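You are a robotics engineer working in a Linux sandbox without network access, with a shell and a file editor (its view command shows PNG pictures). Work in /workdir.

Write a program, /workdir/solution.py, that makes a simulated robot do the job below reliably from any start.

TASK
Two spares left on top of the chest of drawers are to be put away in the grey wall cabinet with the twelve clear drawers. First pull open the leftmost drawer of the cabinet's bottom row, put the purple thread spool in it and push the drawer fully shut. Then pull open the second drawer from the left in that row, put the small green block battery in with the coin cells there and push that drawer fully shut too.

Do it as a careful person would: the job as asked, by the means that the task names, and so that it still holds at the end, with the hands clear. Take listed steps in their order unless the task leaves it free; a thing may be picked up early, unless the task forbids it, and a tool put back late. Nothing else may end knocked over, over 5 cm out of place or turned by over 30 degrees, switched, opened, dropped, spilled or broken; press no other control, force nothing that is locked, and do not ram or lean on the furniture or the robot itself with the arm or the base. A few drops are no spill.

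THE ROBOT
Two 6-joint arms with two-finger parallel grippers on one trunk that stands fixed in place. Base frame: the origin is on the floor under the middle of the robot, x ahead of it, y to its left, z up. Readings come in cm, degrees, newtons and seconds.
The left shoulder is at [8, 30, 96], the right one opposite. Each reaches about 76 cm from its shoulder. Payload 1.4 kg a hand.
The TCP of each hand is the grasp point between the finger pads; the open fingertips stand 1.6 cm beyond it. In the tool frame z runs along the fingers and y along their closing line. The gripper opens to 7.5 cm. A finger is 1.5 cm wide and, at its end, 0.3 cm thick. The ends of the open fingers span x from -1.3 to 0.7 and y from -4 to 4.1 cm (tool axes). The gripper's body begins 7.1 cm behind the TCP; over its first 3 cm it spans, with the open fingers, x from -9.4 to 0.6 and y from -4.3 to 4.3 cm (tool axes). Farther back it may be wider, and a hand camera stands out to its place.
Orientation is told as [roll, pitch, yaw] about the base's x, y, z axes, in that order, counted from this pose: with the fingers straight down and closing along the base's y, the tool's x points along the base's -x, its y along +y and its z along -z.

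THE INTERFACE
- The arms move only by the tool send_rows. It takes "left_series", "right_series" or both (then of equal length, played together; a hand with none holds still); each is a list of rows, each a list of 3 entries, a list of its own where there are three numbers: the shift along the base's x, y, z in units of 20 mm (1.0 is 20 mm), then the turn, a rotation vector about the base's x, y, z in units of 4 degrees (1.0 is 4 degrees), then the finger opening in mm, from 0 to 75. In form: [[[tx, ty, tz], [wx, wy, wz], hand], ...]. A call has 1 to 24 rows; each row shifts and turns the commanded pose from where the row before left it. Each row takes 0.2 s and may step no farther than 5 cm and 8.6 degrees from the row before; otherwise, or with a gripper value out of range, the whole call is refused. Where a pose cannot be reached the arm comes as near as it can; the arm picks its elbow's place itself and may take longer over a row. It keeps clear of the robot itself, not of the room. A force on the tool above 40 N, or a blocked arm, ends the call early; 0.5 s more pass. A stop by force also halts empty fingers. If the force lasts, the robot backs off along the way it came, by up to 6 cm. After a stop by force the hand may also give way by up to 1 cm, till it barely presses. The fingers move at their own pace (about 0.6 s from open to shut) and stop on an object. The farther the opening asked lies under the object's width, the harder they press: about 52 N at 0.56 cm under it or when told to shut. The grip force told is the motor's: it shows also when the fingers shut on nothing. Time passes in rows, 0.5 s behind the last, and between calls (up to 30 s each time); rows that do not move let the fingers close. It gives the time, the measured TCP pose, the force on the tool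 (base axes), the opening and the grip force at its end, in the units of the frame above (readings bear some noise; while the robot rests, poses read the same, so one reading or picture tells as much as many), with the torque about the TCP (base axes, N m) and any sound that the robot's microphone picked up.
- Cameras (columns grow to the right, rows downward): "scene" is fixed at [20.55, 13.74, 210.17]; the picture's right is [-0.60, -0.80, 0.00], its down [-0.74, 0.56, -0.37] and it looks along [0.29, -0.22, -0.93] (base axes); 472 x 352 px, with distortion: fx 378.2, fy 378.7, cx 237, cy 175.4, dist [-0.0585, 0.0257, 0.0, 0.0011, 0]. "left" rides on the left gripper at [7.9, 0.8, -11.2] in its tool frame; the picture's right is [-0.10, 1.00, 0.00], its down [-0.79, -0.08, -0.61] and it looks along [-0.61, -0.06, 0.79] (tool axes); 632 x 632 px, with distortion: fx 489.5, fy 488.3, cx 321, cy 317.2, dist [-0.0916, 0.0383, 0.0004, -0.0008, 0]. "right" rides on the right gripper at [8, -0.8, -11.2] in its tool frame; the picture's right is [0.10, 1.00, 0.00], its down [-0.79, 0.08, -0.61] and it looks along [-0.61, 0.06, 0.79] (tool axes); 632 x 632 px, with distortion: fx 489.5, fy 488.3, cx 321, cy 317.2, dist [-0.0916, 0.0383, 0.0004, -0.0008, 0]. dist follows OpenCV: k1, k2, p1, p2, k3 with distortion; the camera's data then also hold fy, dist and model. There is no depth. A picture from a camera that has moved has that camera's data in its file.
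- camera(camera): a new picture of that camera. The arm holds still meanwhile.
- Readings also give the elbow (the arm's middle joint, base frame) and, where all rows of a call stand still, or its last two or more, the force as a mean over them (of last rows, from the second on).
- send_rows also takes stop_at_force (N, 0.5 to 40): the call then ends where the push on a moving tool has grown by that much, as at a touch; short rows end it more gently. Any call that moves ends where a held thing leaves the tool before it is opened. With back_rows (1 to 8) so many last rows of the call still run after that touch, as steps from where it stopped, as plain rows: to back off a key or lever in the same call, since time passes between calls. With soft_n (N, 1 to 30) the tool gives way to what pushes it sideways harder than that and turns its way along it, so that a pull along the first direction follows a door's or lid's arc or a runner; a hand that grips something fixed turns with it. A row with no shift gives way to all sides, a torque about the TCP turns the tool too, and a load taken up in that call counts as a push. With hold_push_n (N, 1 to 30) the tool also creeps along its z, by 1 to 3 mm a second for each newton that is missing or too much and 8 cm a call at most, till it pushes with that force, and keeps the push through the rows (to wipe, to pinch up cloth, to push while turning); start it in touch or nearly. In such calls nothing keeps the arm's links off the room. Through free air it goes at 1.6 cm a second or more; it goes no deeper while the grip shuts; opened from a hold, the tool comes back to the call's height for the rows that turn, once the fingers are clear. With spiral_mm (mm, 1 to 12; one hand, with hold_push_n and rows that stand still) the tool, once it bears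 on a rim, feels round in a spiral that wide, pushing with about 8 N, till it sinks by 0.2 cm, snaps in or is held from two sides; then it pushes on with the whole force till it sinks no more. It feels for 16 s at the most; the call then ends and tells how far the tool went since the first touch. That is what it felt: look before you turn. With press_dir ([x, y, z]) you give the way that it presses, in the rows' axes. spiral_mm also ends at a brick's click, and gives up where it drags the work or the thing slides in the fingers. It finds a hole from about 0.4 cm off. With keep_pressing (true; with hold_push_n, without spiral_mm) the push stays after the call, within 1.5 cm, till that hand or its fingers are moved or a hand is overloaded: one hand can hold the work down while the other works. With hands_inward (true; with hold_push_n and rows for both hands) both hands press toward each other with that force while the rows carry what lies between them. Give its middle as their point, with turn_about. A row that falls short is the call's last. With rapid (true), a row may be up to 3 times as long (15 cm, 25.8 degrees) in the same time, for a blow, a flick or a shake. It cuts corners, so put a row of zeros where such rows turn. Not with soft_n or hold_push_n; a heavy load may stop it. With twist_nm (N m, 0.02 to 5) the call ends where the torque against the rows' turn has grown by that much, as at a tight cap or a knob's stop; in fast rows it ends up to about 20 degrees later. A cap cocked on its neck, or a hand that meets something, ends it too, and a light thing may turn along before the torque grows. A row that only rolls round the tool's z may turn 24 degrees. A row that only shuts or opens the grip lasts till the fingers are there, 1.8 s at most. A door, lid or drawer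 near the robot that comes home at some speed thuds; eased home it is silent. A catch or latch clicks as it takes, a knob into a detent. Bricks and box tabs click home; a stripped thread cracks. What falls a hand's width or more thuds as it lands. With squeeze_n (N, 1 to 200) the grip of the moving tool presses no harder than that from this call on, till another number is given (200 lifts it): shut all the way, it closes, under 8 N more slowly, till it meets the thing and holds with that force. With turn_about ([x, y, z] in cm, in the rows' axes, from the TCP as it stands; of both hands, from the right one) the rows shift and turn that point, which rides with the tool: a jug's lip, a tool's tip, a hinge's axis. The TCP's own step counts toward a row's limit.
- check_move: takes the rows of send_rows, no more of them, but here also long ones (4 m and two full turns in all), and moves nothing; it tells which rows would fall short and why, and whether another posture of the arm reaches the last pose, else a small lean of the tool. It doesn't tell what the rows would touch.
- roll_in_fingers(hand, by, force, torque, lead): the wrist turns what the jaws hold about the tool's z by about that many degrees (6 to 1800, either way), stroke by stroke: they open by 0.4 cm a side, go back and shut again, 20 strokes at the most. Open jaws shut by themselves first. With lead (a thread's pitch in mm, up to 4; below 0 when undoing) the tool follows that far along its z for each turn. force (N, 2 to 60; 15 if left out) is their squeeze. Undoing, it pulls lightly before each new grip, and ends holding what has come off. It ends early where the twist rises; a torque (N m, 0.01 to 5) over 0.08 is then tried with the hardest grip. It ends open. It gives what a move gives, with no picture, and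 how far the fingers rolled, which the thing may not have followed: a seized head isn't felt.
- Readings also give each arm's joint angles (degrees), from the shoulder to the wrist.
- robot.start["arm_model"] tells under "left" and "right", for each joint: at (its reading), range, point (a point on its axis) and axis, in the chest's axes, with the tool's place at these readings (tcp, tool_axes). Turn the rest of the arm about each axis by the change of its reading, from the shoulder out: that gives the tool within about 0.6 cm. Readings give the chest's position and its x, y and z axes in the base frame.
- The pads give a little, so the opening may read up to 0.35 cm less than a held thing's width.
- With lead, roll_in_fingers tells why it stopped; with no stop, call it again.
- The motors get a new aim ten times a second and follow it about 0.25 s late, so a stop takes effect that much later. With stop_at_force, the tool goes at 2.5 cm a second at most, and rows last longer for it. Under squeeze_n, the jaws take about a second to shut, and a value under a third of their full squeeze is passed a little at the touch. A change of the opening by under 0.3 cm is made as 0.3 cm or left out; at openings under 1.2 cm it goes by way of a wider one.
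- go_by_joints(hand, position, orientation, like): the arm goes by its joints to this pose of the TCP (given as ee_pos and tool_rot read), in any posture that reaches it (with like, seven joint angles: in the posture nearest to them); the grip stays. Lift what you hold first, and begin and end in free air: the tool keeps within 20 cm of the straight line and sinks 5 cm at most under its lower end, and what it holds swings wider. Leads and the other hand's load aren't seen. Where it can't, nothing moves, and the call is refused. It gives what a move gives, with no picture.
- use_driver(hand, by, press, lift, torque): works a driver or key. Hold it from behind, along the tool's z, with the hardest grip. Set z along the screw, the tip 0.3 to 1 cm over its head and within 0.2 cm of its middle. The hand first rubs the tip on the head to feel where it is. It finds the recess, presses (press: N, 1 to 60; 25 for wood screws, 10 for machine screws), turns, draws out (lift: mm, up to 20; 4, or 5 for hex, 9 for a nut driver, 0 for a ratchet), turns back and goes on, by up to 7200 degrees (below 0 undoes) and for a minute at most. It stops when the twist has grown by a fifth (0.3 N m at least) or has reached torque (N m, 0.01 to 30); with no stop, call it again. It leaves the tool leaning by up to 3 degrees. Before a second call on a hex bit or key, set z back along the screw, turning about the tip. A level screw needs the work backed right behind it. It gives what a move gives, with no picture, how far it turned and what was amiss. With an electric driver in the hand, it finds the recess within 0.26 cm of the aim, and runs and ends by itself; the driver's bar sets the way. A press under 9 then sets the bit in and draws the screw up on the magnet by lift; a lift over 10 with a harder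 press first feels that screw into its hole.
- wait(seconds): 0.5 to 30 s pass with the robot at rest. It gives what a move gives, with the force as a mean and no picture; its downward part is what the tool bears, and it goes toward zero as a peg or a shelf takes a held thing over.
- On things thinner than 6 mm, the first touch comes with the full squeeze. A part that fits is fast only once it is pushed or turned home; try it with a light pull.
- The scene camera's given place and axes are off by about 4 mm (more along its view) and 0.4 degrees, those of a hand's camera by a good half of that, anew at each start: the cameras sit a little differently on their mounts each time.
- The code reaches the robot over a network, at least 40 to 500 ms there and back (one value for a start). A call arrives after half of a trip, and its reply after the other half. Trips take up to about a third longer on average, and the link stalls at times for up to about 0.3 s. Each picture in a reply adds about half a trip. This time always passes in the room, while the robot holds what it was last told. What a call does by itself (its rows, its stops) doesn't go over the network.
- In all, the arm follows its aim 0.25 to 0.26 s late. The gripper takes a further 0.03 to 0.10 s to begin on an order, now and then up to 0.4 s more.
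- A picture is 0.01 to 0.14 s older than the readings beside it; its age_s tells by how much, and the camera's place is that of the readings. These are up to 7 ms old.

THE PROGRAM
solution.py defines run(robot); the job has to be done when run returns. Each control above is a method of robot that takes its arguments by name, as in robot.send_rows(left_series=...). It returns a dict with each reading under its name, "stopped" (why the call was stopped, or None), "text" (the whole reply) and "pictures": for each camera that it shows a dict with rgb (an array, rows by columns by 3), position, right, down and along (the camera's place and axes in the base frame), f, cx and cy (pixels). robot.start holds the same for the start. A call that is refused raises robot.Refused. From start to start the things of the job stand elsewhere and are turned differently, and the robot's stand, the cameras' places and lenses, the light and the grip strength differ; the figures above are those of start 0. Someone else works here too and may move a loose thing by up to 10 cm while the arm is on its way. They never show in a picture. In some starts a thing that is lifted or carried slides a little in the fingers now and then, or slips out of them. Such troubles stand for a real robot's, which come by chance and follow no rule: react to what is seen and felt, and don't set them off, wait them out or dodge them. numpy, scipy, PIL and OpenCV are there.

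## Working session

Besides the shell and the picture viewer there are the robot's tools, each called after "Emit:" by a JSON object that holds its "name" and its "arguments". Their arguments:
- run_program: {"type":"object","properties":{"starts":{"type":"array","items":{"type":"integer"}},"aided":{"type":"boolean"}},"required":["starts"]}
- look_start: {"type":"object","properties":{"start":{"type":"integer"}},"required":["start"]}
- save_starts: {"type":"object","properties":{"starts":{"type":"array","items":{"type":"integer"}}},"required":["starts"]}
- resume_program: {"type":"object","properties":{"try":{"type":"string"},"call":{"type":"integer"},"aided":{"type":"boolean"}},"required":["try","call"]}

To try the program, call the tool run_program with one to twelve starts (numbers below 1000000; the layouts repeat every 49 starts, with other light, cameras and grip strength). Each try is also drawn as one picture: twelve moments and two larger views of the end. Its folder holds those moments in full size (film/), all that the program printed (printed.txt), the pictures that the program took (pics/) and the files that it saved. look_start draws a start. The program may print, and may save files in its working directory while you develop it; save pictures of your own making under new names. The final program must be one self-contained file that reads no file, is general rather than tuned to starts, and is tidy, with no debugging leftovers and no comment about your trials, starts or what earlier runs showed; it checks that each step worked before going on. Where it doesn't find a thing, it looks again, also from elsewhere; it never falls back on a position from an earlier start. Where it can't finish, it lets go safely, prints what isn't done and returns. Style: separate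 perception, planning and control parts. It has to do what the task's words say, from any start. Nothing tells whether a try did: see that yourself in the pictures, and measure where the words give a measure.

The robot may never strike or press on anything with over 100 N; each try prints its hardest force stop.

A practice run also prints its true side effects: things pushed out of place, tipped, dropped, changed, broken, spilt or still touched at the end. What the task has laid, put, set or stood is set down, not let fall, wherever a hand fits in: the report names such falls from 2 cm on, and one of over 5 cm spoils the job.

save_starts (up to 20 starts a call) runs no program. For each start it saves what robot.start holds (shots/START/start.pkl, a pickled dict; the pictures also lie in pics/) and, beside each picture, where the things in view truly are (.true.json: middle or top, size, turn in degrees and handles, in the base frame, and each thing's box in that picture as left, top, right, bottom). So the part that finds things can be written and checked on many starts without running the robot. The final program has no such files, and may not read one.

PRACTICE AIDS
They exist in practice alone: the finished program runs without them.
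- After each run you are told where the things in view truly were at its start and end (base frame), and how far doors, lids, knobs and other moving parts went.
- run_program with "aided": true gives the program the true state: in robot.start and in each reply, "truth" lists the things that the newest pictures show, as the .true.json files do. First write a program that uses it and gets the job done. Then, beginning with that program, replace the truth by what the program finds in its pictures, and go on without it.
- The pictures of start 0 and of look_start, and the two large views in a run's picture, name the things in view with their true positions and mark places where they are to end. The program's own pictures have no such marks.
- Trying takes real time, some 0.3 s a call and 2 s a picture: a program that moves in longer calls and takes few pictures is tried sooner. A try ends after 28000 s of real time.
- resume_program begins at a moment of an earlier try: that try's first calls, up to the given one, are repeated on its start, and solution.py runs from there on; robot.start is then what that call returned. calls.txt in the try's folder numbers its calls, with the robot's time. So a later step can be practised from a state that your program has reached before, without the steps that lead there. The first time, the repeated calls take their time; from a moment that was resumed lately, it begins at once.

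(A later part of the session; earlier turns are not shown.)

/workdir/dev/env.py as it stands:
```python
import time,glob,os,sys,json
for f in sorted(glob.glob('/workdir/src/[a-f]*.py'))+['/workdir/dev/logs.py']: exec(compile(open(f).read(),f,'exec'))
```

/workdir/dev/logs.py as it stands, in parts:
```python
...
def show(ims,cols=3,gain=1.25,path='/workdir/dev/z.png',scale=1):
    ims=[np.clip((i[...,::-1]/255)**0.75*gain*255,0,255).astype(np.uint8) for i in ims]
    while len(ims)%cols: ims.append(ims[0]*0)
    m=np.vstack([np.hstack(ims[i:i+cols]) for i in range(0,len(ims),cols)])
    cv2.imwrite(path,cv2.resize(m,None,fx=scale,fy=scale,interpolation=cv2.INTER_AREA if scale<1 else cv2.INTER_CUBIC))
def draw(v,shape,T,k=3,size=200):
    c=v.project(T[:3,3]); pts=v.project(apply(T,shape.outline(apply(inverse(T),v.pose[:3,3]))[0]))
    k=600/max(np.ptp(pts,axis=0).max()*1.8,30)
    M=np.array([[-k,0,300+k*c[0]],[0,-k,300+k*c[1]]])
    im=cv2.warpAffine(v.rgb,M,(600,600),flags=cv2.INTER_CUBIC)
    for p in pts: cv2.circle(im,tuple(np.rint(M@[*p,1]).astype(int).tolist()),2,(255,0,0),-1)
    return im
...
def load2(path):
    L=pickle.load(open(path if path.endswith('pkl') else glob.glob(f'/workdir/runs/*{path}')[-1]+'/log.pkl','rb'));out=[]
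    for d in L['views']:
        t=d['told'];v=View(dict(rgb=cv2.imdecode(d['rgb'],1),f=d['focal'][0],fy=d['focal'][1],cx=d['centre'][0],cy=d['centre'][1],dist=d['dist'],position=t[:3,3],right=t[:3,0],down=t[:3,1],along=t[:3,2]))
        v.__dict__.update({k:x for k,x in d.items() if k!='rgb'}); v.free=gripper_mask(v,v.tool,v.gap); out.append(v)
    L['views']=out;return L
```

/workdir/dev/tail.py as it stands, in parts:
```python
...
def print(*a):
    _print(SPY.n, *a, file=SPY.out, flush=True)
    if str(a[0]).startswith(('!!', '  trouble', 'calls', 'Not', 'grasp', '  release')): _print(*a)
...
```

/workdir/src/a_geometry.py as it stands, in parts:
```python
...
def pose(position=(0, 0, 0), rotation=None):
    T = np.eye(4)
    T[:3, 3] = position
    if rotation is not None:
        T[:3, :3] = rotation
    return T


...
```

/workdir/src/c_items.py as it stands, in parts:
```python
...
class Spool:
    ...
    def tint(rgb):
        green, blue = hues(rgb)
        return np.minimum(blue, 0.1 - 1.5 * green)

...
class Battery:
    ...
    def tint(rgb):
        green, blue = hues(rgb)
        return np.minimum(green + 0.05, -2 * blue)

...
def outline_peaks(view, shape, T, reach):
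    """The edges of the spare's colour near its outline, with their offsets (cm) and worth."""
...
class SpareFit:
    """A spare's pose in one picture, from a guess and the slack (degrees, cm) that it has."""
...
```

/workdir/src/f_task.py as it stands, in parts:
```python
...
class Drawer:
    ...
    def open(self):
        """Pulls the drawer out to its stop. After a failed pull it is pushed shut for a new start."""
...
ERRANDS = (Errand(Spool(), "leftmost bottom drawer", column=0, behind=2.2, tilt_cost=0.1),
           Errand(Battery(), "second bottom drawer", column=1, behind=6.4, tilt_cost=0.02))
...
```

Emit:
{"name": "run_program", "arguments": {"starts": [1,2,3,14,33,35], "aided": true}}

```text
start 1: the program ran to its end; ended at 398 s after 243 calls; force stops 0; side effects: none; picture: runs/013_start1/film.png
truly, at the start (base frame, cm): bottom left parts cabinet drawer middle [72.3, 1.6, 117.0], slid to 0.0 (shut 0.0, open 12.5); thread spool middle [49.7, 21.8, 88.1], turned -178.0 degrees; bottom second parts cabinet drawer middle [72.3, -8.1, 117.0], slid to 0.0 (shut 0.0, open 12.5); block battery middle [43.2, -3.7, 88.4], turned 54.0 degrees; used battery box middle [49.1, -19.0, 90.0], turned -84.0 degrees; socket block switch middle [44.5, 55.5, 78.8], slid to 0.0 (shut 0.0, open 1.2); steel parts dish middle [57.1, -40.0, 88.1], turned -90.0 degrees; flux remover bottle middle [60.8, 12.0, 97.2], turned -70.0 degrees; top chest drawer middle [51.4, -13.0, 69.1], slid to 0.0 (shut 0.0, open 34.3); measuring jug middle [63.0, 57.0, 82.2], turned 30.0 degrees; ultrasonic bath plug middle [45.0, 69.0, 79.7], turned -90.0 degrees; water bottle middle [65.8, -5.0, 96.6], turned -90.0 degrees
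truly, at the end (base frame, cm): bottom left parts cabinet drawer middle [72.3, 1.6, 117.0], slid to -0.0 (shut 0.0, open 12.5); thread spool middle [49.7, 21.8, 88.1], turned -178.0 degrees; bottom left parts cabinet drawer inside top [72.5, 1.6, 114.2], turned -90.0 degrees; bottom second parts cabinet drawer middle [72.3, -8.1, 117.0], slid to -0.0 (shut 0.0, open 12.5); block battery middle [73.1, -9.8, 116.6], turned 1.0 degrees; bottom second parts cabinet drawer inside top [72.5, -8.1, 114.2], turned -90.0 degrees; used battery box middle [49.1, -19.0, 90.0], turned -84.0 degrees; steel parts dish middle [57.1, -40.0, 88.1], turned -90.0 degrees; flux remover bottle middle [60.8, 12.0, 97.2], turned -70.0 degrees; socket block switch middle [44.5, 55.5, 78.8], slid to 0.0 (shut 0.0, open 1.2); bottom right parts cabinet drawer middle [72.3, -27.5, 117.0], slid to 0.0 (shut 0.0, open 12.5)
truly, parts that move: bottom left parts cabinet drawer slides from 0 (shut) to 125 (open) mm: 0 at the start, 0 to 124.8 on the way, -0 at the end; bottom second parts cabinet drawer slides from 0 (shut) to 125 (open) mm: 0 at the start, 0 to 124.8 on the way, -0 at the end; socket block switch slides from 0 (shut) to 12 (open) mm: 0 at the start, 0 to 0 on the way, 0 at the end; top chest drawer slides from 0 (shut) to 343 (open) mm: 0 at the start, 0 to 0 on the way, 0 at the end; flux remover bottle trigger turns from 0 (shut) to 20 (open) degrees: -0 at the start, -0 to -0 on the way, -0 at the end; bottom right parts cabinet drawer slides from 0 (shut) to 125 (open) mm: 0 at the start, 0 to 0 on the way, 0 at the end; bottom third parts cabinet drawer slides from 0 (shut) to 125 (open) mm: 0 at the start, 0 to 0 on the way, 0 at the end; middle left parts cabinet drawer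 slides from 0 (shut) to 125 (open) mm: 0 at the start, 0 to 0 on the way, 0 at the end
grasp left 25 -11 True 4.5 4.8
  trouble: the thread spool is gone from its place
grasp left 25 -11 True 4.4 4.8
  trouble: the thread spool is gone from its place
grasp left 25 -11 True 4.4 4.8
  trouble: the thread spool is gone from its place
grasp left 25 -11 True 4.4 4.8
  trouble: the thread spool is gone from its place
grasp left 25 -11 True 4.4 4.8
  trouble: the thread spool is gone from its place
grasp left 25 -11 True 4.4 4.8
  trouble: the thread spool is gone from its place
grasp left 25 -11 True 4.4 4.8
  trouble: the thread spool is gone from its place
grasp left 25 -11 True 4.4 4.8
  trouble: the thread spool is gone from its place
grasp left 25 -11 True 4.4 4.8
  trouble: the thread spool is gone from its place
grasp left 25 -11 True 4.4 4.8
  trouble: the thread spool is gone from its place
grasp left 25 -11 True 4.4 4.8
  trouble: the thread spool is gone from its place
grasp left 25 -11 True 4.4 4.8
  trouble: the thread spool is gone from its place
grasp left 25 -11 True 4.4 4.8
  trouble: the thread spool was moved
grasp left 25 -11 True 4.4 4.8
  trouble: the thread spool is gone from its place
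grasp left 25 -11 True 4.4 4.8
  trouble: the thread spool is gone from its place
grasp left 25 -11 True 4.4 4.8
  trouble: the thread spool is gone from its place
grasp left 25 -11 True 4.4 4.8
  trouble: the thread spool is gone from its place
grasp left 25 -11 True 4.4 4.9
  trouble: the thread spool is gone from its place
grasp left 25 -11 True 4.4 4.8
  trouble: the thread spool is gone from its place
grasp left 25 -11 True 4.4 4.8
  trouble: the thread spool is gone from its place
Not done: putting the thread spool into the leftmost bottom drawer, because the thread spool is gone from its place.
grasp right 44 52 True 2.7 4.5
  release 1.97 21.0 6
calls 243 robot time 398.3 cpu 25.4

start 2: the program ran to its end; ended at 204 s after 133 calls; force stops 0; side effects: none; picture: runs/013_start2/film.png
truly, at the start (base frame, cm): bottom left parts cabinet drawer middle [72.3, -3.4, 117.0], slid to 0.0 (shut 0.0, open 12.5); thread spool middle [44.8, 1.3, 88.1], turned 179.0 degrees; bottom second parts cabinet drawer middle [72.3, -13.1, 117.0], slid to 0.0 (shut 0.0, open 12.5); block battery middle [39.7, -9.3, 88.4], turned 178.0 degrees; used battery box middle [45.8, -21.7, 90.0], turned -84.0 degrees; steel parts dish middle [53.8, -42.7, 88.1], turned -90.0 degrees; top chest drawer middle [51.4, -18.0, 69.1], slid to 0.0 (shut 0.0, open 34.3); measuring jug middle [63.0, 52.0, 82.2], turned 30.0 degrees; flux remover bottle trigger middle [59.8, 9.9, 104.0], turned to -0.0 degrees (shut 0.0, open 20.0); flux remover bottle middle [60.8, 7.0, 97.2], turned -70.0 degrees; water bottle middle [65.8, -10.0, 96.6], turned -90.0 degrees; mug middle [61.0, 64.0, 79.7], turned -40.0 degrees; lid middle [65.8, -10.0, 107.0], turned -90.0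 degrees
truly, at the end (base frame, cm): bottom left parts cabinet drawer middle [72.3, -3.4, 117.0], slid to -0.0 (shut 0.0, open 12.5); thread spool middle [68.2, -3.9, 116.3], turned -179.0 degrees; bottom left parts cabinet drawer inside top [72.5, -3.4, 114.2], turned -90.0 degrees; bottom second parts cabinet drawer middle [72.3, -13.1, 117.0], slid to 0.0 (shut 0.0, open 12.5); block battery middle [77.1, -14.2, 115.7], turned 4.0 degrees; bottom second parts cabinet drawer inside top [72.4, -13.1, 114.2], turned -90.0 degrees; used battery box middle [45.8, -21.7, 90.0], turned -84.0 degrees; steel parts dish middle [53.8, -42.7, 88.1], turned -90.0 degrees; flux remover bottle trigger middle [59.8, 9.9, 104.0], turned to -0.0 degrees (shut 0.0, open 20.0)
truly, parts that move: bottom left parts cabinet drawer slides from 0 (shut) to 125 (open) mm: 0 at the start, 0 to 124.8 on the way, -0 at the end; bottom second parts cabinet drawer slides from 0 (shut) to 125 (open) mm: 0 at the start, 0 to 124.8 on the way, 0 at the end; top chest drawer slides from 0 (shut) to 343 (open) mm: 0 at the start, 0 to 0 on the way, 0 at the end; flux remover bottle trigger turns from 0 (shut) to 20 (open) degrees: -0 at the start, -0 to -0 on the way, -0 at the end; middle left parts cabinet drawer slides from 0 (shut) to 125 (open) mm: 0 at the start, 0 to 0 on the way, 0 at the end; bottom third parts cabinet drawer slides from 0 (shut) to 125 (open) mm: 0 at the start, 0 to 0 on the way, 0 at the end; middle second parts cabinet drawer slides from 0 (shut) to 125 (open) mm: 0 at the start, 0 to 0 on the way, 0 at the end; middle third parts cabinet drawer slides from 0 (shut) to 125 (open) mm: 0 at the start, 0 to 0 on the way, 0 at the end
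grasp right 25 40 True 4.6 5.0
  release 4.12 19.0 23
grasp right 30 4 True 2.5 8.2*
  release 2.68 21.0 0
calls 133 robot time 204.1 cpu 11.4

start 3: the program ran to its end; ended at 499 s after 337 calls; force stops 0; side effects: none; picture: runs/013_start3/film.png
truly, at the start (base frame, cm): bottom left parts cabinet drawer middle [72.3, 1.6, 117.0], slid to 0.0 (shut 0.0, open 12.5); thread spool middle [56.6, 2.9, 88.1], turned -109.0 degrees; bottom second parts cabinet drawer middle [72.3, -8.1, 117.0], slid to 0.0 (shut 0.0, open 12.5); block battery middle [49.2, -0.2, 88.4], turned 16.0 degrees; used battery box middle [48.8, -19.0, 90.0], turned -84.0 degrees; steel parts dish middle [56.8, -40.0, 88.1], turned -90.0 degrees; flux remover bottle middle [60.8, 12.0, 97.2], turned -70.0 degrees; flux remover bottle trigger middle [59.8, 14.9, 104.0], turned to -0.0 degrees (shut 0.0, open 20.0); top chest drawer middle [51.4, -13.0, 69.1], slid to 0.0 (shut 0.0, open 34.3); measuring jug middle [63.0, 57.0, 82.2], turned 30.0 degrees; water bottle middle [65.8, -5.0, 96.6], turned -90.0 degrees
truly, at the end (base frame, cm): bottom left parts cabinet drawer middle [72.3, 1.6, 117.0], slid to -0.0 (shut 0.0, open 12.5); thread spool middle [55.4, -5.6, 88.1], turned -108.0 degrees; bottom left parts cabinet drawer inside top [72.5, 1.6, 114.2], turned -90.0 degrees; bottom second parts cabinet drawer middle [72.3, -8.1, 117.0], slid to -0.0 (shut 0.0, open 12.5); block battery middle [70.3, -11.2, 115.5], turned -179.0 degrees; used battery box middle [48.8, -19.0, 90.0], turned -84.0 degrees; steel parts dish middle [56.8, -40.0, 88.1], turned -90.0 degrees; flux remover bottle trigger middle [59.8, 14.9, 104.0], turned to -0.0 degrees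 (shut 0.0, open 20.0); flux remover bottle middle [60.8, 12.0, 97.2], turned -70.0 degrees
truly, parts that move: bottom left parts cabinet drawer slides from 0 (shut) to 125 (open) mm: 0 at the start, 0 to 124.8 on the way, -0 at the end; bottom second parts cabinet drawer slides from 0 (shut) to 125 (open) mm: 0 at the start, 0 to 124.8 on the way, -0 at the end; flux remover bottle trigger turns from 0 (shut) to 20 (open) degrees: -0 at the start, -0 to -0 on the way, -0 at the end; top chest drawer slides from 0 (shut) to 343 (open) mm: 0 at the start, 0 to 0 on the way, 0 at the end; bottom right parts cabinet drawer slides from 0 (shut) to 125 (open) mm: 0 at the start, 0 to 0 on the way, 0 at the end; bottom third parts cabinet drawer slides from 0 (shut) to 125 (open) mm: 0 at the start, 0 to 0 on the way, 0 at the end; middle left parts cabinet drawer slides from 0 (shut) to 125 (open) mm: 0 at the start, 0 to 0 on the way, 0 at the end; middle second parts cabinet drawer slides from 0 (shut) to 125 (open) mm: 0 at the start, 0 to 0 on the way, 0 at the end
grasp right 25 22 True 5.4 5.1
  trouble: the thread spool was moved
grasp left 25 -27 True 5.5 6.9
  trouble: the thread spool is gone from its place
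grasp left 25 -26 True 4.9 7.2
  trouble: the thread spool is gone from its place
grasp left 25 -26 True 5.0 6.3
  trouble: the thread spool is gone from its place
grasp left 25 -26 True 4.9 7.1
  trouble: the thread spool is gone from its place
grasp left 25 -26 True 4.9 6.9
  trouble: the thread spool is gone from its place
grasp left 25 -26 True 4.9 7.2
  trouble: the thread spool is gone from its place
grasp left 25 -26 True 4.9 7.0
  trouble: the thread spool is gone from its place
grasp left 25 -26 True 4.9 7.2
  trouble: the thread spool is gone from its place
grasp left 25 -26 True 4.9 7.0
  trouble: the thread spool is gone from its place
grasp left 25 -26 True 5.0 7.3
  trouble: the thread spool is gone from its place
grasp left 25 -26 True 4.9 7.2
  trouble: the thread spool is gone from its place
grasp left 25 -26 True 4.9 6.6
  trouble: the thread spool is gone from its place
grasp left 25 -26 True 4.9 7.1
  trouble: the thread spool is gone from its place
grasp left 25 -26 True 5.0 7.4
  trouble: the thread spool is gone from its place
grasp left 25 -26 True 4.9 7.2
  trouble: the thread spool is gone from its place
grasp left 25 -26 True 4.9 7.2
  trouble: the thread spool is gone from its place
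grasp left 25 -26 True 4.9 7.2
  trouble: the thread spool is gone from its place
grasp left 25 -26 True 4.9 7.2
  trouble: the thread spool is gone from its place
grasp left 25 -26 True 4.9 7.2
  trouble: the thread spool is gone from its place
Not done: putting the thread spool into the leftmost bottom drawer, because the thread spool is gone from its place.
grasp right 25 15 True 2.6 5.5
  release 2.46 19.0 6
calls 337 robot time 498.7 cpu 23.5

start 14: the program ran to its end; ended at 265 s after 158 calls; force stops 0; side effects: none; picture: runs/013_start14/film.png
truly, at the start (base frame, cm): bottom left parts cabinet drawer middle [67.3, -3.4, 117.0], slid to 0.0 (shut 0.0, open 12.5); thread spool middle [44.4, 12.4, 88.1], turned -78.0 degrees; bottom second parts cabinet drawer middle [67.3, -13.1, 117.0], slid to 0.0 (shut 0.0, open 12.5); block battery middle [38.9, -9.8, 88.4], turned 15.0 degrees; used battery box middle [35.4, -24.0, 90.0], turned -84.0 degrees; steel parts dish middle [43.4, -45.0, 88.1], turned -90.0 degrees; top chest drawer middle [46.4, -18.0, 69.1], slid to 0.0 (shut 0.0, open 34.3); water bottle middle [60.8, -10.0, 96.6], turned -90.0 degrees; measuring jug middle [58.0, 52.0, 82.2], turned 30.0 degrees; flux remover bottle trigger middle [54.8, 9.9, 104.0], turned to -0.0 degrees (shut 0.0, open 20.0); flux remover bottle middle [55.8, 7.0, 97.2], turned -70.0 degrees; lid middle [60.8, -10.0, 107.0], turned -90.0 degrees; bottom right parts cabinet drawer middle [67.3, -32.5, 117.0], slid to 0.0 (shut 0.0, open 12.5); bottom third parts cabinet drawer middle [67.3, -22.8, 117.0], slid to 0.0 (shut 0.0, open 12.5); middle right parts cabinet drawer middle [67.3, -32.5, 126.7], slid to 0.0 (shut 0.0, open 12.5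); middle third parts cabinet drawer middle [67.3, -22.8, 126.7], slid to 0.0 (shut 0.0, open 12.5)
truly, at the end (base frame, cm): bottom left parts cabinet drawer middle [67.3, -3.4, 117.0], slid to -0.0 (shut 0.0, open 12.5); thread spool middle [62.5, -3.5, 116.3], turned -115.0 degrees; bottom left parts cabinet drawer inside top [67.5, -3.4, 114.2], turned -90.0 degrees; bottom second parts cabinet drawer middle [67.3, -13.1, 117.0], slid to -0.0 (shut 0.0, open 12.5); block battery middle [69.2, -10.1, 115.5], turned 177.0 degrees; used battery box middle [35.4, -24.0, 90.0], turned -84.0 degrees; steel parts dish middle [43.4, -45.0, 88.1], turned -90.0 degrees; flux remover bottle trigger middle [54.8, 9.9, 104.0], turned to -0.0 degrees (shut 0.0, open 20.0); lid middle [60.8, -10.0, 107.0], turned -90.0 degrees; bottom right parts cabinet drawer middle [67.3, -32.5, 117.0], slid to 0.0 (shut 0.0, open 12.5); flux remover bottle middle [55.8, 7.0, 97.2], turned -70.0 degrees; bottom third parts cabinet drawer middle [67.3, -22.8, 117.0], slid to 0.0 (shut 0.0, open 12.5); new coin cell middle [64.5, -13.3, 114.4], turned -89.0 degrees; water bottle middle [60.8, -10.0, 96.6], turned -90.0 degrees; middle right parts cabinet drawer middle [67.3, -32.5, 126.7], slid to 0.0 (shut 0.0, open 12.5)
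truly, parts that move: bottom left parts cabinet drawer slides from 0 (shut) to 125 (open) mm: 0 at the start, 0 to 124.8 on the way, -0 at the end; bottom second parts cabinet drawer slides from 0 (shut) to 125 (open) mm: 0 at the start, 0 to 124.8 on the way, -0 at the end; top chest drawer slides from 0 (shut) to 343 (open) mm: 0 at the start, 0 to 0 on the way, 0 at the end; flux remover bottle trigger turns from 0 (shut) to 20 (open) degrees: -0 at the start, -0 to -0 on the way, -0 at the end; bottom right parts cabinet drawer slides from 0 (shut) to 125 (open) mm: 0 at the start, 0 to 0 on the way, 0 at the end; bottom third parts cabinet drawer slides from 0 (shut) to 125 (open) mm: 0 at the start, 0 to 0 on the way, 0 at the end; middle right parts cabinet drawer slides from 0 (shut) to 125 (open) mm: 0 at the start, 0 to 0 on the way, 0 at the end; middle third parts cabinet drawer slides from 0 (shut) to 125 (open) mm: 0 at the start, 0 to 0 on the way, 0 at the end
grasp right 25 48 True 3.9 4.5
  release 3.89 23.0 8
grasp right 60 37 False 10.7 inf*
  trouble: the block battery is gone from its place
grasp right 44 23 True 1.1 4.7
  release 0.61 31.0 6
calls 158 robot time 264.5 cpu 15.2

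start 33: the program ran to its end; ended at 223 s after 134 calls; force stops 0; side effects: none; picture: runs/013_start33/film.png
truly, at the start (base frame, cm): bottom left parts cabinet drawer middle [67.3, -3.4, 117.0], slid to 0.0 (shut 0.0, open 12.5); thread spool middle [46.3, 6.8, 88.1], turned 71.0 degrees; bottom second parts cabinet drawer middle [67.3, -13.1, 117.0], slid to 0.0 (shut 0.0, open 12.5); block battery middle [36.3, -9.6, 88.4], turned -40.0 degrees; used battery box middle [35.5, -24.0, 90.0], turned -84.0 degrees; steel parts dish middle [43.5, -45.0, 88.1], turned -90.0 degrees; water bottle middle [60.8, -10.0, 96.6], turned -90.0 degrees; top chest drawer middle [46.4, -18.0, 69.1], slid to 0.0 (shut 0.0, open 34.3); measuring jug middle [58.0, 52.0, 82.2], turned 30.0 degrees; lid middle [60.8, -10.0, 107.0], turned -90.0 degrees; flux remover bottle trigger middle [54.8, 9.9, 104.0], turned to -0.0 degrees (shut 0.0, open 20.0); flux remover bottle middle [55.8, 7.0, 97.2], turned -70.0 degrees; bottom right parts cabinet drawer middle [67.3, -32.5, 117.0], slid to 0.0 (shut 0.0, open 12.5); bottom third parts cabinet drawer middle [67.3, -22.8, 117.0], slid to 0.0 (shut 0.0, open 12.5); middle right parts cabinet drawer middle [67.3, -32.5, 126.7], slid to 0.0 (shut 0.0, open 12.5); middle third parts cabinet drawer middle [67.3, -22.8, 126.7], slid to 0.0 (shut 0.0, open 12.5)
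truly, at the end (base frame, cm): bottom left parts cabinet drawer middle [67.3, -3.4, 117.0], slid to -0.0 (shut 0.0, open 12.5); thread spool middle [63.1, -3.5, 116.3], turned 44.0 degrees; bottom left parts cabinet drawer inside top [67.5, -3.4, 114.2], turned -90.0 degrees; bottom second parts cabinet drawer middle [67.3, -13.1, 117.0], slid to 0.0 (shut 0.0, open 12.5); block battery middle [64.3, -15.0, 115.3], turned -94.0 degrees; used battery box middle [35.5, -24.0, 90.0], turned -84.0 degrees; steel parts dish middle [43.5, -45.0, 88.1], turned -90.0 degrees; flux remover bottle trigger middle [54.8, 9.9, 104.0], turned to -0.0 degrees (shut 0.0, open 20.0); lid middle [60.8, -10.0, 107.0], turned -90.0 degrees; flux remover bottle middle [55.8, 7.0, 97.2], turned -70.0 degrees; bottom right parts cabinet drawer middle [67.3, -32.5, 117.0], slid to 0.0 (shut 0.0, open 12.5); bottom third parts cabinet drawer middle [67.3, -22.8, 117.0], slid to 0.0 (shut 0.0, open 12.5); new coin cell middle [64.1, -12.7, 114.6], turned -96.0 degrees; water bottle middle [60.8, -10.0, 96.6], turned -90.0 degrees; middle right parts cabinet drawer middle [67.3, -32.5, 126.7], slid to 0.0 (shut 0.0, open 12.5)
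truly, parts that move: bottom left parts cabinet drawer slides from 0 (shut) to 125 (open) mm: 0 at the start, 0 to 124.8 on the way, -0 at the end; bottom second parts cabinet drawer slides from 0 (shut) to 125 (open) mm: 0 at the start, 0 to 124.8 on the way, 0 at the end; top chest drawer slides from 0 (shut) to 343 (open) mm: 0 at the start, 0 to 0 on the way, 0 at the end; flux remover bottle trigger turns from 0 (shut) to 20 (open) degrees: -0 at the start, -0 to -0 on the way, -0 at the end; bottom right parts cabinet drawer slides from 0 (shut) to 125 (open) mm: 0 at the start, 0 to 0 on the way, 0 at the end; bottom third parts cabinet drawer slides from 0 (shut) to 125 (open) mm: 0 at the start, 0 to 0 on the way, 0 at the end; middle right parts cabinet drawer slides from 0 (shut) to 125 (open) mm: 0 at the start, 0 to 0 on the way, 0 at the end; middle third parts cabinet drawer slides from 0 (shut) to 125 (open) mm: 0 at the start, 0 to 0 on the way, 0 at the end
grasp right 25 42 True 3.9 4.5
  release 3.83 25.0 16
grasp right 66 50 True 2.6 4.5
  release 2.09 29.0 0
calls 134 robot time 222.5 cpu 11.9

start 35: the program ran to its end; ended at 535 s after 315 calls; force stops 0; side effects: none; picture: runs/013_start35/film.png
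truly, at the start (base frame, cm): bottom left parts cabinet drawer middle [67.3, 6.5, 117.0], slid to 0.0 (shut 0.0, open 12.5); thread spool middle [53.4, 7.6, 88.1], turned -130.0 degrees; bottom second parts cabinet drawer middle [67.3, -3.2, 117.0], slid to 0.0 (shut 0.0, open 12.5); block battery middle [41.4, 3.2, 88.4], turned -133.0 degrees; steel parts dish middle [51.8, -35.0, 88.1], turned -90.0 degrees; used battery box middle [43.8, -14.0, 90.0], turned -84.0 degrees; flux remover bottle middle [55.8, 17.0, 97.2], turned -70.0 degrees; flux remover bottle trigger middle [54.8, 19.9, 104.0], turned to -0.0 degrees (shut 0.0, open 20.0); top chest drawer middle [46.4, -8.0, 69.1], slid to 0.0 (shut 0.0, open 34.3); water bottle middle [60.8, 0.0, 96.6], turned -90.0 degrees; bottom right parts cabinet drawer middle [67.3, -22.5, 117.0], slid to 0.0 (shut 0.0, open 12.5); lid middle [60.8, 0.0, 107.0], turned -90.0 degrees; bottom third parts cabinet drawer middle [67.3, -12.8, 117.0], slid to 0.0 (shut 0.0, open 12.5)
truly, at the end (base frame, cm): bottom left parts cabinet drawer middle [67.3, 6.5, 117.0], slid to -0.0 (shut 0.0, open 12.5); thread spool middle [53.4, 7.6, 88.1], turned -130.0 degrees; bottom left parts cabinet drawer inside top [67.5, 6.5, 114.2], turned -90.0 degrees; bottom second parts cabinet drawer middle [67.3, -3.2, 117.0], slid to -0.0 (shut 0.0, open 12.5); block battery middle [65.4, -6.0, 115.5], turned 13.0 degrees; flux remover bottle trigger middle [54.8, 19.9, 104.0], turned to -0.0 degrees (shut 0.0, open 20.0); used battery box middle [43.8, -14.0, 90.0], turned -84.0 degrees; steel parts dish middle [51.8, -35.0, 88.1], turned -90.0 degrees; flux remover bottle middle [55.8, 17.0, 97.2], turned -70.0 degrees; bottom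 right parts cabinet drawer middle [67.3, -22.5, 117.0], slid to 0.0 (shut 0.0, open 12.5)
truly, parts that move: bottom left parts cabinet drawer slides from 0 (shut) to 125 (open) mm: 0 at the start, 0 to 124.8 on the way, -0 at the end; bottom second parts cabinet drawer slides from 0 (shut) to 125 (open) mm: 0 at the start, 0 to 124.8 on the way, -0 at the end; flux remover bottle trigger turns from 0 (shut) to 20 (open) degrees: -0 at the start, -0 to -0 on the way, -0 at the end; top chest drawer slides from 0 (shut) to 343 (open) mm: 0 at the start, 0 to 0 on the way, 0 at the end; bottom right parts cabinet drawer slides from 0 (shut) to 125 (open) mm: 0 at the start, 0 to 0 on the way, 0 at the end; bottom third parts cabinet drawer slides from 0 (shut) to 125 (open) mm: 0 at the start, 0 to 0 on the way, 0 at the end; middle left parts cabinet drawer slides from 0 (shut) to 125 (open) mm: 0 at the start, 0 to 0 on the way, 0 at the end; middle right parts cabinet drawer slides from 0 (shut) to 125 (open) mm: 0 at the start, 0 to 0 on the way, 0 at the end
grasp left 25 -5 True 6.2 7.5
  trouble: the thread spool is gone from its place
grasp left 25 -5 True 6.2 7.5
  trouble: the thread spool is gone from its place
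grasp left 25 -5 True 5.8 7.1
  trouble: the thread spool is gone from its place
grasp left 25 -5 True 6.1 7.4
  trouble: the thread spool is gone from its place
grasp left 25 -5 True 6.3 7.6
  trouble: the thread spool is gone from its place
grasp left 25 -5 True 5.8 7.2
  trouble: the thread spool is gone from its place
grasp left 25 -5 True 5.8 7.1
  trouble: the thread spool is gone from its place
grasp left 25 -5 True 6.3 7.6
  trouble: the thread spool is gone from its place
grasp left 25 -5 True 6.0 7.3
  trouble: the thread spool is gone from its place
grasp left 25 -5 True 6.1 7.4
  trouble: the thread spool is gone from its place
grasp left 25 -5 True 6.2 7.5
  trouble: the thread spool is gone from its place
grasp left 25 -5 True 6.1 7.4
  trouble: the thread spool is gone from its place
grasp left 25 -5 True 5.6 6.9
  trouble: the thread spool is gone from its place
grasp left 25 -5 True 6.1 7.4
  trouble: the thread spool is gone from its place
grasp left 25 -5 True 6.0 7.3
  trouble: the thread spool is gone from its place
grasp left 25 -5 True 5.8 7.1
  trouble: the thread spool is gone from its place
grasp left 25 -5 True 6.3 7.6
  trouble: the thread spool is gone from its place
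grasp left 25 -5 True 5.9 7.2
  trouble: the thread spool is gone from its place
grasp left 25 -5 True 5.8 7.1
  trouble: the thread spool is gone from its place
grasp left 25 -5 True 6.3 7.6
  trouble: the thread spool is gone from its place
Not done: putting the thread spool into the leftmost bottom drawer, because the thread spool is gone from its place.
grasp right 36 49 True 2.5 3.5
  release 1.98 22.0 8
calls 315 robot time 534.7 cpu 47.5
```

```bash
cd /workdir && for s in 1 3 35 14; do echo == $s; head -12 runs/013_start$s/detail.txt; done; sed -n 12,22p runs/013_start14/detail.txt; cat > dev/f1.py <<'E'
exec(open('/workdir/dev/env.py').read())
ims=[]
for r,k in [a.split(':') for a in sys.argv[1:]]:
    L=load2(r); V=[v for v in L['views'] if v.tag.startswith('follow')]
    for i in k.split(','): ims.append(V[int(i)].rgb)
show(ims,cols=3,scale=0.7,gain=1.0)
E
python dev/f1.py 013_start1:0,1 013_start3:0,1,2,3 013_start35:0,1,2
```

```text
== 1
45 grasp left 25 -11 True 4.5 4.8
47   follow 0.42 [50.31 21.51 87.63]
49   trouble: the thread spool is gone from its place
51 grasp left 25 -11 True 4.4 4.8
53   follow 0.45 [49.89 21.47 87.72]
55   trouble: the thread spool is gone from its place
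57 grasp left 25 -11 True 4.4 4.8
59   follow 0.49 [50.47 21.53 87.67]
61   follow 0.36 [49.68 21.76 87.69]
63   trouble: the thread spool is gone from its place
65 grasp left 25 -11 True 4.4 4.8
67   follow 0.54 [50.33 21.59 87.66]
== 3
48 grasp right 25 22 True 5.4 5.1
51   follow 0.0 [57.24  1.92 87.63]
53   trouble: the thread spool was moved
56 grasp left 25 -27 True 5.5 6.9
58   follow 0.52 [56.34 -6.58 88.04]
60   follow 0.52 [56.14 -6.83 88.12]
65   follow 0.31 [56.21 -6.65 88.2 ]
67   trouble: the thread spool is gone from its place
69 grasp left 25 -26 True 4.9 7.2
71   follow 0.44 [56.25 -6.65 88.12]
73   trouble: the thread spool is gone from its place
75 grasp left 25 -26 True 5.0 6.3
== 35
44 grasp left 25 -5 True 6.2 7.5
46   follow 0.62 [53.75  7.78 87.97]
48   follow 0.54 [53.83  8.02 88.02]
52   follow 0.35 [53.8   7.74 88.05]
54   trouble: the thread spool is gone from its place
56 grasp left 25 -5 True 6.2 7.5
58   follow 0.66 [53.84  7.76 87.95]
60   follow 0.51 [53.78  8.03 88.04]
65   follow 0.31 [54.48  7.8  88.05]
67   trouble: the thread spool is gone from its place
69 grasp left 25 -5 True 5.8 7.1
71   follow 0.61 [53.67  7.79 87.98]
== 14
47 grasp right 25 48 True 3.9 4.5
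49   follow 0.59 [44.86 13.31 88.47]
51   follow 0.61 [44.85 13.36 88.46]
54   follow 0.62 [45.04 13.21 88.5 ]
54   error [ 0.19 -0.17  0.13]
58   follow 0.63 [45.06 13.23 88.53]
58   error [-0.19  0.11 -0.01]
61   hold 2.67 0.64 [1.94 0.12 1.41] [ 0.1  -0.01  0.16 -0.    0.12 -0.02]
66   hold 2.67 0.83 [2.01 0.02 1.23] [-0.55  0.05 -0.08  0.07 -0.1  -0.18]
69   hold 2.67 0.84 [1.94 0.02 1.24] [-1.21  0.11 -0.2  -0.07 -0.    0.  ]
69   release 3.89 23.0 8
74   lack [ 0.04  0.19  0.01 -0.13  0.02  0.16] [1.3 1.6 1.5]
74   lack [ 0.04  0.19  0.01 -0.13  0.02  0.16] [1.3 1.6 1.5]
81   arrived 726
87   shut -0.05 True [-10.5  -3.4  -3.3]
108 grasp right 60 37 False 10.7 inf*
110   follow 0.47 [40.18 -7.97 86.83]
112   trouble: the block battery is gone from its place
114 grasp right 44 23 True 1.1 4.7
116   follow 0.74 [39.29 -9.17 88.3 ]
118   follow 0.52 [39.72 -9.16 88.06]
123   follow 0.74 [40.48 -8.67 87.64]
123   error [ 0.69  0.64 -0.33]
```

View /workdir/dev/z.png

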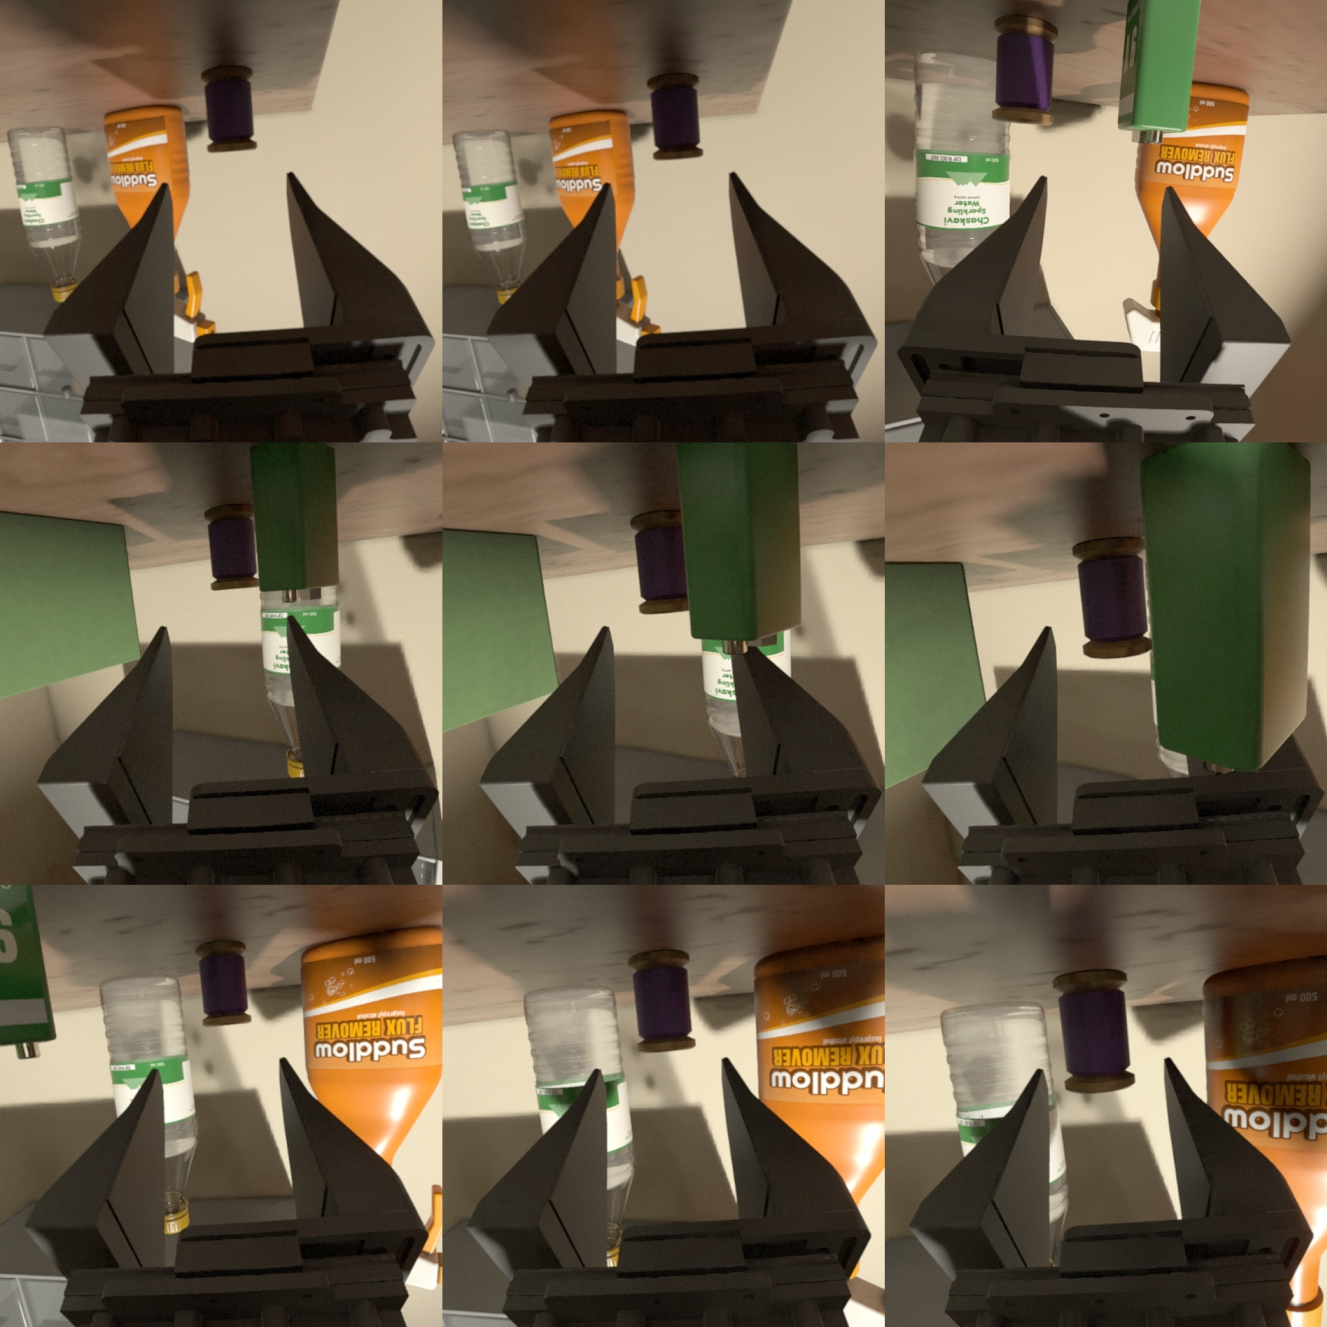

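```bash
cd /workdir && cat > dev/f2.py <<'E'
exec(open('/workdir/dev/env.py').read())
ims=[]
S=ERRANDS[0].shape
for r,k,P in [('013_start1',(0,1),(50.0,21.5,87.7)),('013_start3',(1,3),(56.2,-6.6,88.1)),('013_start35',(0,2),(53.8,7.8,88.05))]:
    L=load2(r); V=[v for v in L['views'] if v.tag.startswith('follow')]
    for i in k:
        v=V[i]; f=SpareFit(v,S,pose(P),[1.5,1.5,4,.6,.6,.3],.8)
        e,pl,w=outline_peaks(v,S,f.pose,0.2)
        mid=len(e.offsets)//2
        near=np.abs(pl)<0.08
        print(r,i,round(f.score,2),f.pose[:3,3],'scale',round(e.scale,1))
        print('  worth',np.round((w*near).max(1),1))
        print('  step ',np.round(e.step[:,mid-3:mid+4].max(1),2))
        print('  tin  ',np.round(S.tint(e.inner[:,mid]),2)); print('  tout ',np.round(S.tint(e.outer[:,mid]),2))
        print('  rgb',e.inner[[5,16,27,38],mid].round().tolist(),e.outer[[5,16,27,38],mid].round().tolist())
        ims.append(draw(v,S,f.pose))
show(ims,cols=3,scale=0.7,gain=1.6)
E
python dev/f2.py
```

```text
013_start1 0 0.42 [50.29 21.52 87.64] scale 24.0
  worth [0.  0.  0.  0.  0.  0.  0.  0.  0.  0.  0.  0.7 0.6 0.5 0.6 0.8 0.7 0.7 0.7 0.6 0.  0.  0.9 0.9 0.5 0.5 0.4 0.6 0.7 0.7 0.7 0.7 0.7 0.4 0.9 0.9 0.9 0.5 0.5 0.4 0.1 0.4 0.4 0.1]
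  step  [0.15 0.17 0.2  0.19 0.18 0.19 0.19 0.18 0.17 0.18 0.2  0.16 0.09 0.07 0.08 0.12 0.11 0.11 0.11 0.09 0.09 0.25 0.61 0.67 0.73 0.74 0.71 0.65 0.59 0.49 0.32 0.54 0.72 0.78 0.19 0.25 0.24 0.19 0.14
 0.15 0.12 0.1  0.09 0.07]
  tin   [0.13 0.16 0.17 0.16 0.15 0.18 0.19 0.2  0.17 0.19 0.18 0.14 0.29 0.29 0.28 0.23 0.24 0.27 0.37 0.41 0.37 0.27 0.13 0.13 0.06 0.06 0.04 0.08 0.09 0.11 0.11 0.09 0.06 0.06 0.3  0.36 0.37 0.37 0.4
 0.38 0.36 0.35 0.31 0.23]
  tout  [-0.11 -0.1  -0.08 -0.1  -0.11 -0.1  -0.11 -0.12 -0.13 -0.14 -0.14 -0.14 -0.23 -0.27 -0.23 -0.23 -0.25 -0.17 -0.13 -0.18 -0.29 -0.34 -0.22 -0.21 -0.22 -0.23 -0.22 -0.24 -0.23 -0.23 -0.24 -0.22 -0.2
 -0.2  -0.02  0.02  0.1   0.21  0.24  0.27  0.32  0.25  0.19 -0.05]
  rgb [[19.0, 11.0, 14.0], [9.0, 4.0, 6.0], [26.0, 15.0, 17.0], [16.0, 7.0, 13.0]] [[38.0, 28.0, 25.0], [9.0, 4.0, 2.0], [120.0, 96.0, 75.0], [11.0, 3.0, 6.0]]
013_start1 1 0.45 [49.88 21.47 87.73] scale 24.5
  worth [0.  0.  0.  0.  0.  0.  0.  0.  0.  0.  0.  0.  0.8 0.9 0.9 0.8 0.7 0.  0.  0.  0.  0.9 0.6 0.8 0.8 0.6 0.6 0.8 0.7 0.6 0.6 0.7 0.9 0.7 0.9 0.9 0.8 0.6 0.5 0.7 0.7 0.6 0.3 0.4]
  step  [0.26 0.29 0.3  0.3  0.32 0.34 0.36 0.36 0.4  0.37 0.37 0.4  0.14 0.19 0.19 0.12 0.1  0.06 0.07 0.09 0.18 0.29 0.58 0.67 0.72 0.71 0.69 0.63 0.48 0.34 0.63 0.75 0.79 0.83 0.21 0.19 0.17 0.16 0.13
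 0.1  0.11 0.12 0.1  0.15]
  tin   [0.14 0.15 0.14 0.12 0.12 0.11 0.13 0.13 0.12 0.13 0.15 0.14 0.38 0.36 0.26 0.2  0.16 0.16 0.15 0.17 0.21 0.2  0.08 0.12 0.12 0.09 0.09 0.11 0.1  0.09 0.09 0.1  0.09 0.1  0.25 0.36 0.36 0.35 0.35
 0.35 0.4  0.4  0.28 0.2 ]
  tout  [-0.19 -0.21 -0.2  -0.19 -0.18 -0.2  -0.19 -0.19 -0.19 -0.18 -0.19 -0.19 -0.28 -0.2  -0.21 -0.25 -0.31 -0.25 -0.27 -0.32 -0.41 -0.45 -0.22 -0.23 -0.22 -0.22 -0.23 -0.24 -0.24 -0.25 -0.21 -0.21 -0.2
 -0.2   0.01  0.12  0.12  0.16  0.18  0.15  0.16  0.16  0.14 -0.13]
  rgb [[19.0, 11.0, 13.0], [9.0, 5.0, 6.0], [25.0, 13.0, 15.0], [16.0, 7.0, 12.0]] [[55.0, 44.0, 35.0], [9.0, 4.0, 1.0], [114.0, 92.0, 71.0], [10.0, 3.0, 5.0]]
013_start3 1 0.5 [56.28 -6.55 88.06] scale 25.4
  worth [0.5 0.7 0.7 0.6 0.6 0.5 0.5 0.4 0.5 0.5 0.5 0.  0.6 0.7 0.3 0.4 0.3 0.7 0.7 0.3 0.3 0.5 0.6 0.9 0.7 0.8 0.7 0.5 0.4 0.3 0.2 0.2 0.2 0.  0.5 0.4 0.4 0.9 0.7 0.8 0.4 0.7 0.9 0.5]
  step  [0.34 0.35 0.52 0.57 0.56 0.55 0.57 0.73 0.76 0.71 0.7  0.57 0.15 0.12 0.11 0.11 0.11 0.15 0.17 0.14 0.11 0.32 0.72 0.77 0.84 0.89 0.85 0.86 0.83 0.87 0.93 0.93 0.93 0.69 0.2  0.23 0.25 0.18 0.15
 0.16 0.19 0.16 0.18 0.35]
  tin   [ 0.07  0.11  0.1   0.08  0.08  0.07  0.06  0.05  0.06  0.07  0.07 -0.08  0.16  0.15  0.05  0.07  0.05  0.13  0.12  0.05  0.07  0.13  0.14  0.13  0.1   0.12  0.1   0.07  0.04  0.04  0.02  0.02  0.03
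 -0.12  0.02  0.09  0.1   0.15  0.13  0.15  0.07  0.11  0.17 -0.08]
  tout  [-0.42 -0.43 -0.36 -0.35 -0.34 -0.33 -0.32 -0.27 -0.27 -0.27 -0.26 -0.28 -0.34 -0.45 -0.48 -0.34 -0.27 -0.23 -0.37 -0.41 -0.44 -0.4  -0.22 -0.22 -0.23 -0.24 -0.24 -0.24 -0.24 -0.22 -0.2  -0.2  -0.2
 -0.21 -0.6  -0.62 -0.59 -0.64 -0.65 -0.65 -0.65 -0.65 -0.63 -0.58]
  rgb [[32.0, 21.0, 23.0], [12.0, 7.0, 7.0], [22.0, 14.0, 16.0], [11.0, 4.0, 5.0]] [[67.0, 62.0, 43.0], [12.0, 5.0, 2.0], [142.0, 119.0, 93.0], [21.0, 10.0, 3.0]]
013_start3 3 0.34 [56.29 -6.35 88.22] scale 35.6
  worth [0.  0.  0.  0.  0.  0.  0.  0.  0.  0.  0.  0.  0.  0.5 0.7 0.6 0.1 0.4 0.9 0.8 0.6 0.7 0.  0.  0.  0.8 0.2 0.7 0.4 0.2 0.2 0.6 0.5 0.3 0.  0.  0.  0.5 0.9 0.9 0.9 0.9 0.9 0.9]
  step  [0.58 0.45 0.41 0.58 0.45 0.44 0.53 0.4  0.35 0.4  0.47 0.42 0.42 0.19 0.21 0.16 0.13 0.16 0.23 0.23 0.17 0.15 0.45 0.18 0.16 0.14 0.1  0.1  0.1  0.09 0.1  0.1  0.09 0.1  0.43 0.2  0.17 0.24 0.35
 0.27 0.23 0.26 0.24 0.18]
  tin   [-0.2  -0.19 -0.19 -0.19 -0.19 -0.19 -0.19 -0.19 -0.19 -0.19 -0.19 -0.2   0.06  0.08  0.1   0.1   0.01  0.05  0.14  0.14  0.1   0.13  0.21  0.21  0.16  0.17  0.21  0.19  0.2   0.17  0.14  0.16  0.16
  0.15 -0.23 -0.31 -0.09  0.03  0.09  0.19  0.24  0.26  0.29  0.26]
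  tout  [-0.42 -0.42 -0.43 -0.46 -0.46 -0.45 -0.43 -0.44 -0.44 -0.43 -0.46 -0.47 -0.25 -0.37 -0.34 -0.25 -0.2  -0.2  -0.25 -0.24 -0.27 -0.41 -0.17 -0.09 -0.08 -0.09 -0.06 -0.08 -0.08 -0.06 -0.1  -0.08 -0.06
 -0.1  -0.51 -0.6  -0.59 -0.63 -0.64 -0.63 -0.7  -0.66 -0.59 -0.49]
  rgb [[136.0, 123.0, 101.0], [13.0, 8.0, 8.0], [22.0, 15.0, 19.0], [13.0, 5.0, 6.0]] [[57.0, 61.0, 37.0], [9.0, 4.0, 2.0], [37.0, 28.0, 25.0], [31.0, 19.0, 8.0]]
013_start35 0 0.62 [53.72  7.78 87.97] scale 25.6
  worth [0.2 0.1 0.2 0.5 0.2 0.5 0.5 0.5 0.5 0.9 0.6 0.  0.9 0.8 0.8 0.8 0.8 0.7 0.6 0.7 0.8 0.9 1.  1.  0.9 0.8 0.8 0.8 0.8 1.  1.  1.  1.  0.2 1.  0.9 0.8 0.7 0.7 0.6 0.8 0.7 0.  0.7]
  step  [0.62 0.6  0.6  0.65 0.63 0.63 0.56 0.44 0.61 0.72 0.83 0.71 0.27 0.12 0.13 0.12 0.11 0.1  0.08 0.13 0.16 0.26 0.44 0.42 0.56 0.62 0.6  0.61 0.61 0.58 0.64 0.64 0.63 0.54 0.32 0.18 0.14 0.12 0.12
 0.09 0.12 0.12 0.08 0.2 ]
  tin   [ 0.02 -0.    0.02  0.01  0.01  0.03  0.07  0.07  0.07  0.08  0.09 -0.08  0.25  0.32  0.35  0.33  0.31  0.27  0.16  0.21  0.25  0.25  0.17  0.16  0.14  0.12  0.12  0.12  0.12  0.13  0.14  0.12  0.12
 -0.01  0.21  0.5   0.53  0.56  0.52  0.42  0.34  0.31  0.25  0.06]
  tout  [-0.22 -0.22 -0.22 -0.23 -0.24 -0.23 -0.24 -0.23 -0.22 -0.21 -0.2  -0.19 -0.41 -0.54 -0.55 -0.53 -0.55 -0.53 -0.53 -0.54 -0.46 -0.39 -0.22 -0.22 -0.22 -0.24 -0.23 -0.23 -0.24 -0.22 -0.21 -0.21 -0.21
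 -0.21 -0.46 -0.5  -0.47 -0.46 -0.51 -0.48 -0.48 -0.49 -0.46 -0.48]
  rgb [[37.0, 18.0, 19.0], [15.0, 7.0, 11.0], [30.0, 22.0, 25.0], [17.0, 7.0, 15.0]] [[133.0, 106.0, 83.0], [20.0, 11.0, 4.0], [125.0, 99.0, 77.0], [23.0, 12.0, 5.0]]
013_start35 2 0.33 [53.85  7.81 88.08] scale 36.1
  worth [0.  0.  0.  0.  0.  0.  0.  0.  0.  0.  0.  0.1 0.9 0.8 0.8 0.9 0.9 0.8 0.7 0.5 0.  0.3 0.  0.2 0.1 0.  0.  0.1 0.1 0.1 0.2 0.2 0.4 0.1 0.3 0.7 0.7 0.7 0.8 0.7 0.6 0.5 0.8 0.8]
  step  [0.63 0.89 0.89 0.89 0.86 0.85 0.86 0.87 0.87 0.84 0.78 0.75 0.18 0.12 0.13 0.18 0.18 0.16 0.12 0.08 0.1  0.2  0.44 0.56 0.51 0.48 0.47 0.52 0.6  0.63 0.63 0.6  0.6  0.51 0.12 0.12 0.11 0.12 0.13
 0.11 0.08 0.1  0.14 0.24]
  tin   [-0.03  0.07  0.1   0.11  0.1   0.13  0.12  0.1   0.11  0.14  0.09  0.17  0.45  0.37  0.42  0.43  0.39  0.36  0.28  0.23  0.25  0.2  -0.09 -0.02 -0.01 -0.01 -0.02 -0.03 -0.03 -0.04 -0.02 -0.    0.01
 -0.02  0.13  0.35  0.43  0.44  0.37  0.27  0.21  0.2   0.15 -0.04]
  tout  [-0.19 -0.19 -0.19 -0.19 -0.19 -0.19 -0.19 -0.18 -0.19 -0.19 -0.21 -0.2  -0.4  -0.41 -0.4  -0.4  -0.41 -0.37 -0.33 -0.43 -0.49 -0.35 -0.22 -0.21 -0.22 -0.22 -0.22 -0.22 -0.22 -0.22 -0.22 -0.21 -0.23
 -0.23 -0.23 -0.32 -0.42 -0.5  -0.5  -0.52 -0.53 -0.53 -0.51 -0.46]
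  rgb [[27.0, 16.0, 19.0], [18.0, 9.0, 16.0], [44.0, 35.0, 34.0], [20.0, 9.0, 15.0]] [[151.0, 139.0, 114.0], [15.0, 7.0, 3.0], [140.0, 125.0, 99.0], [26.0, 16.0, 8.0]]
```

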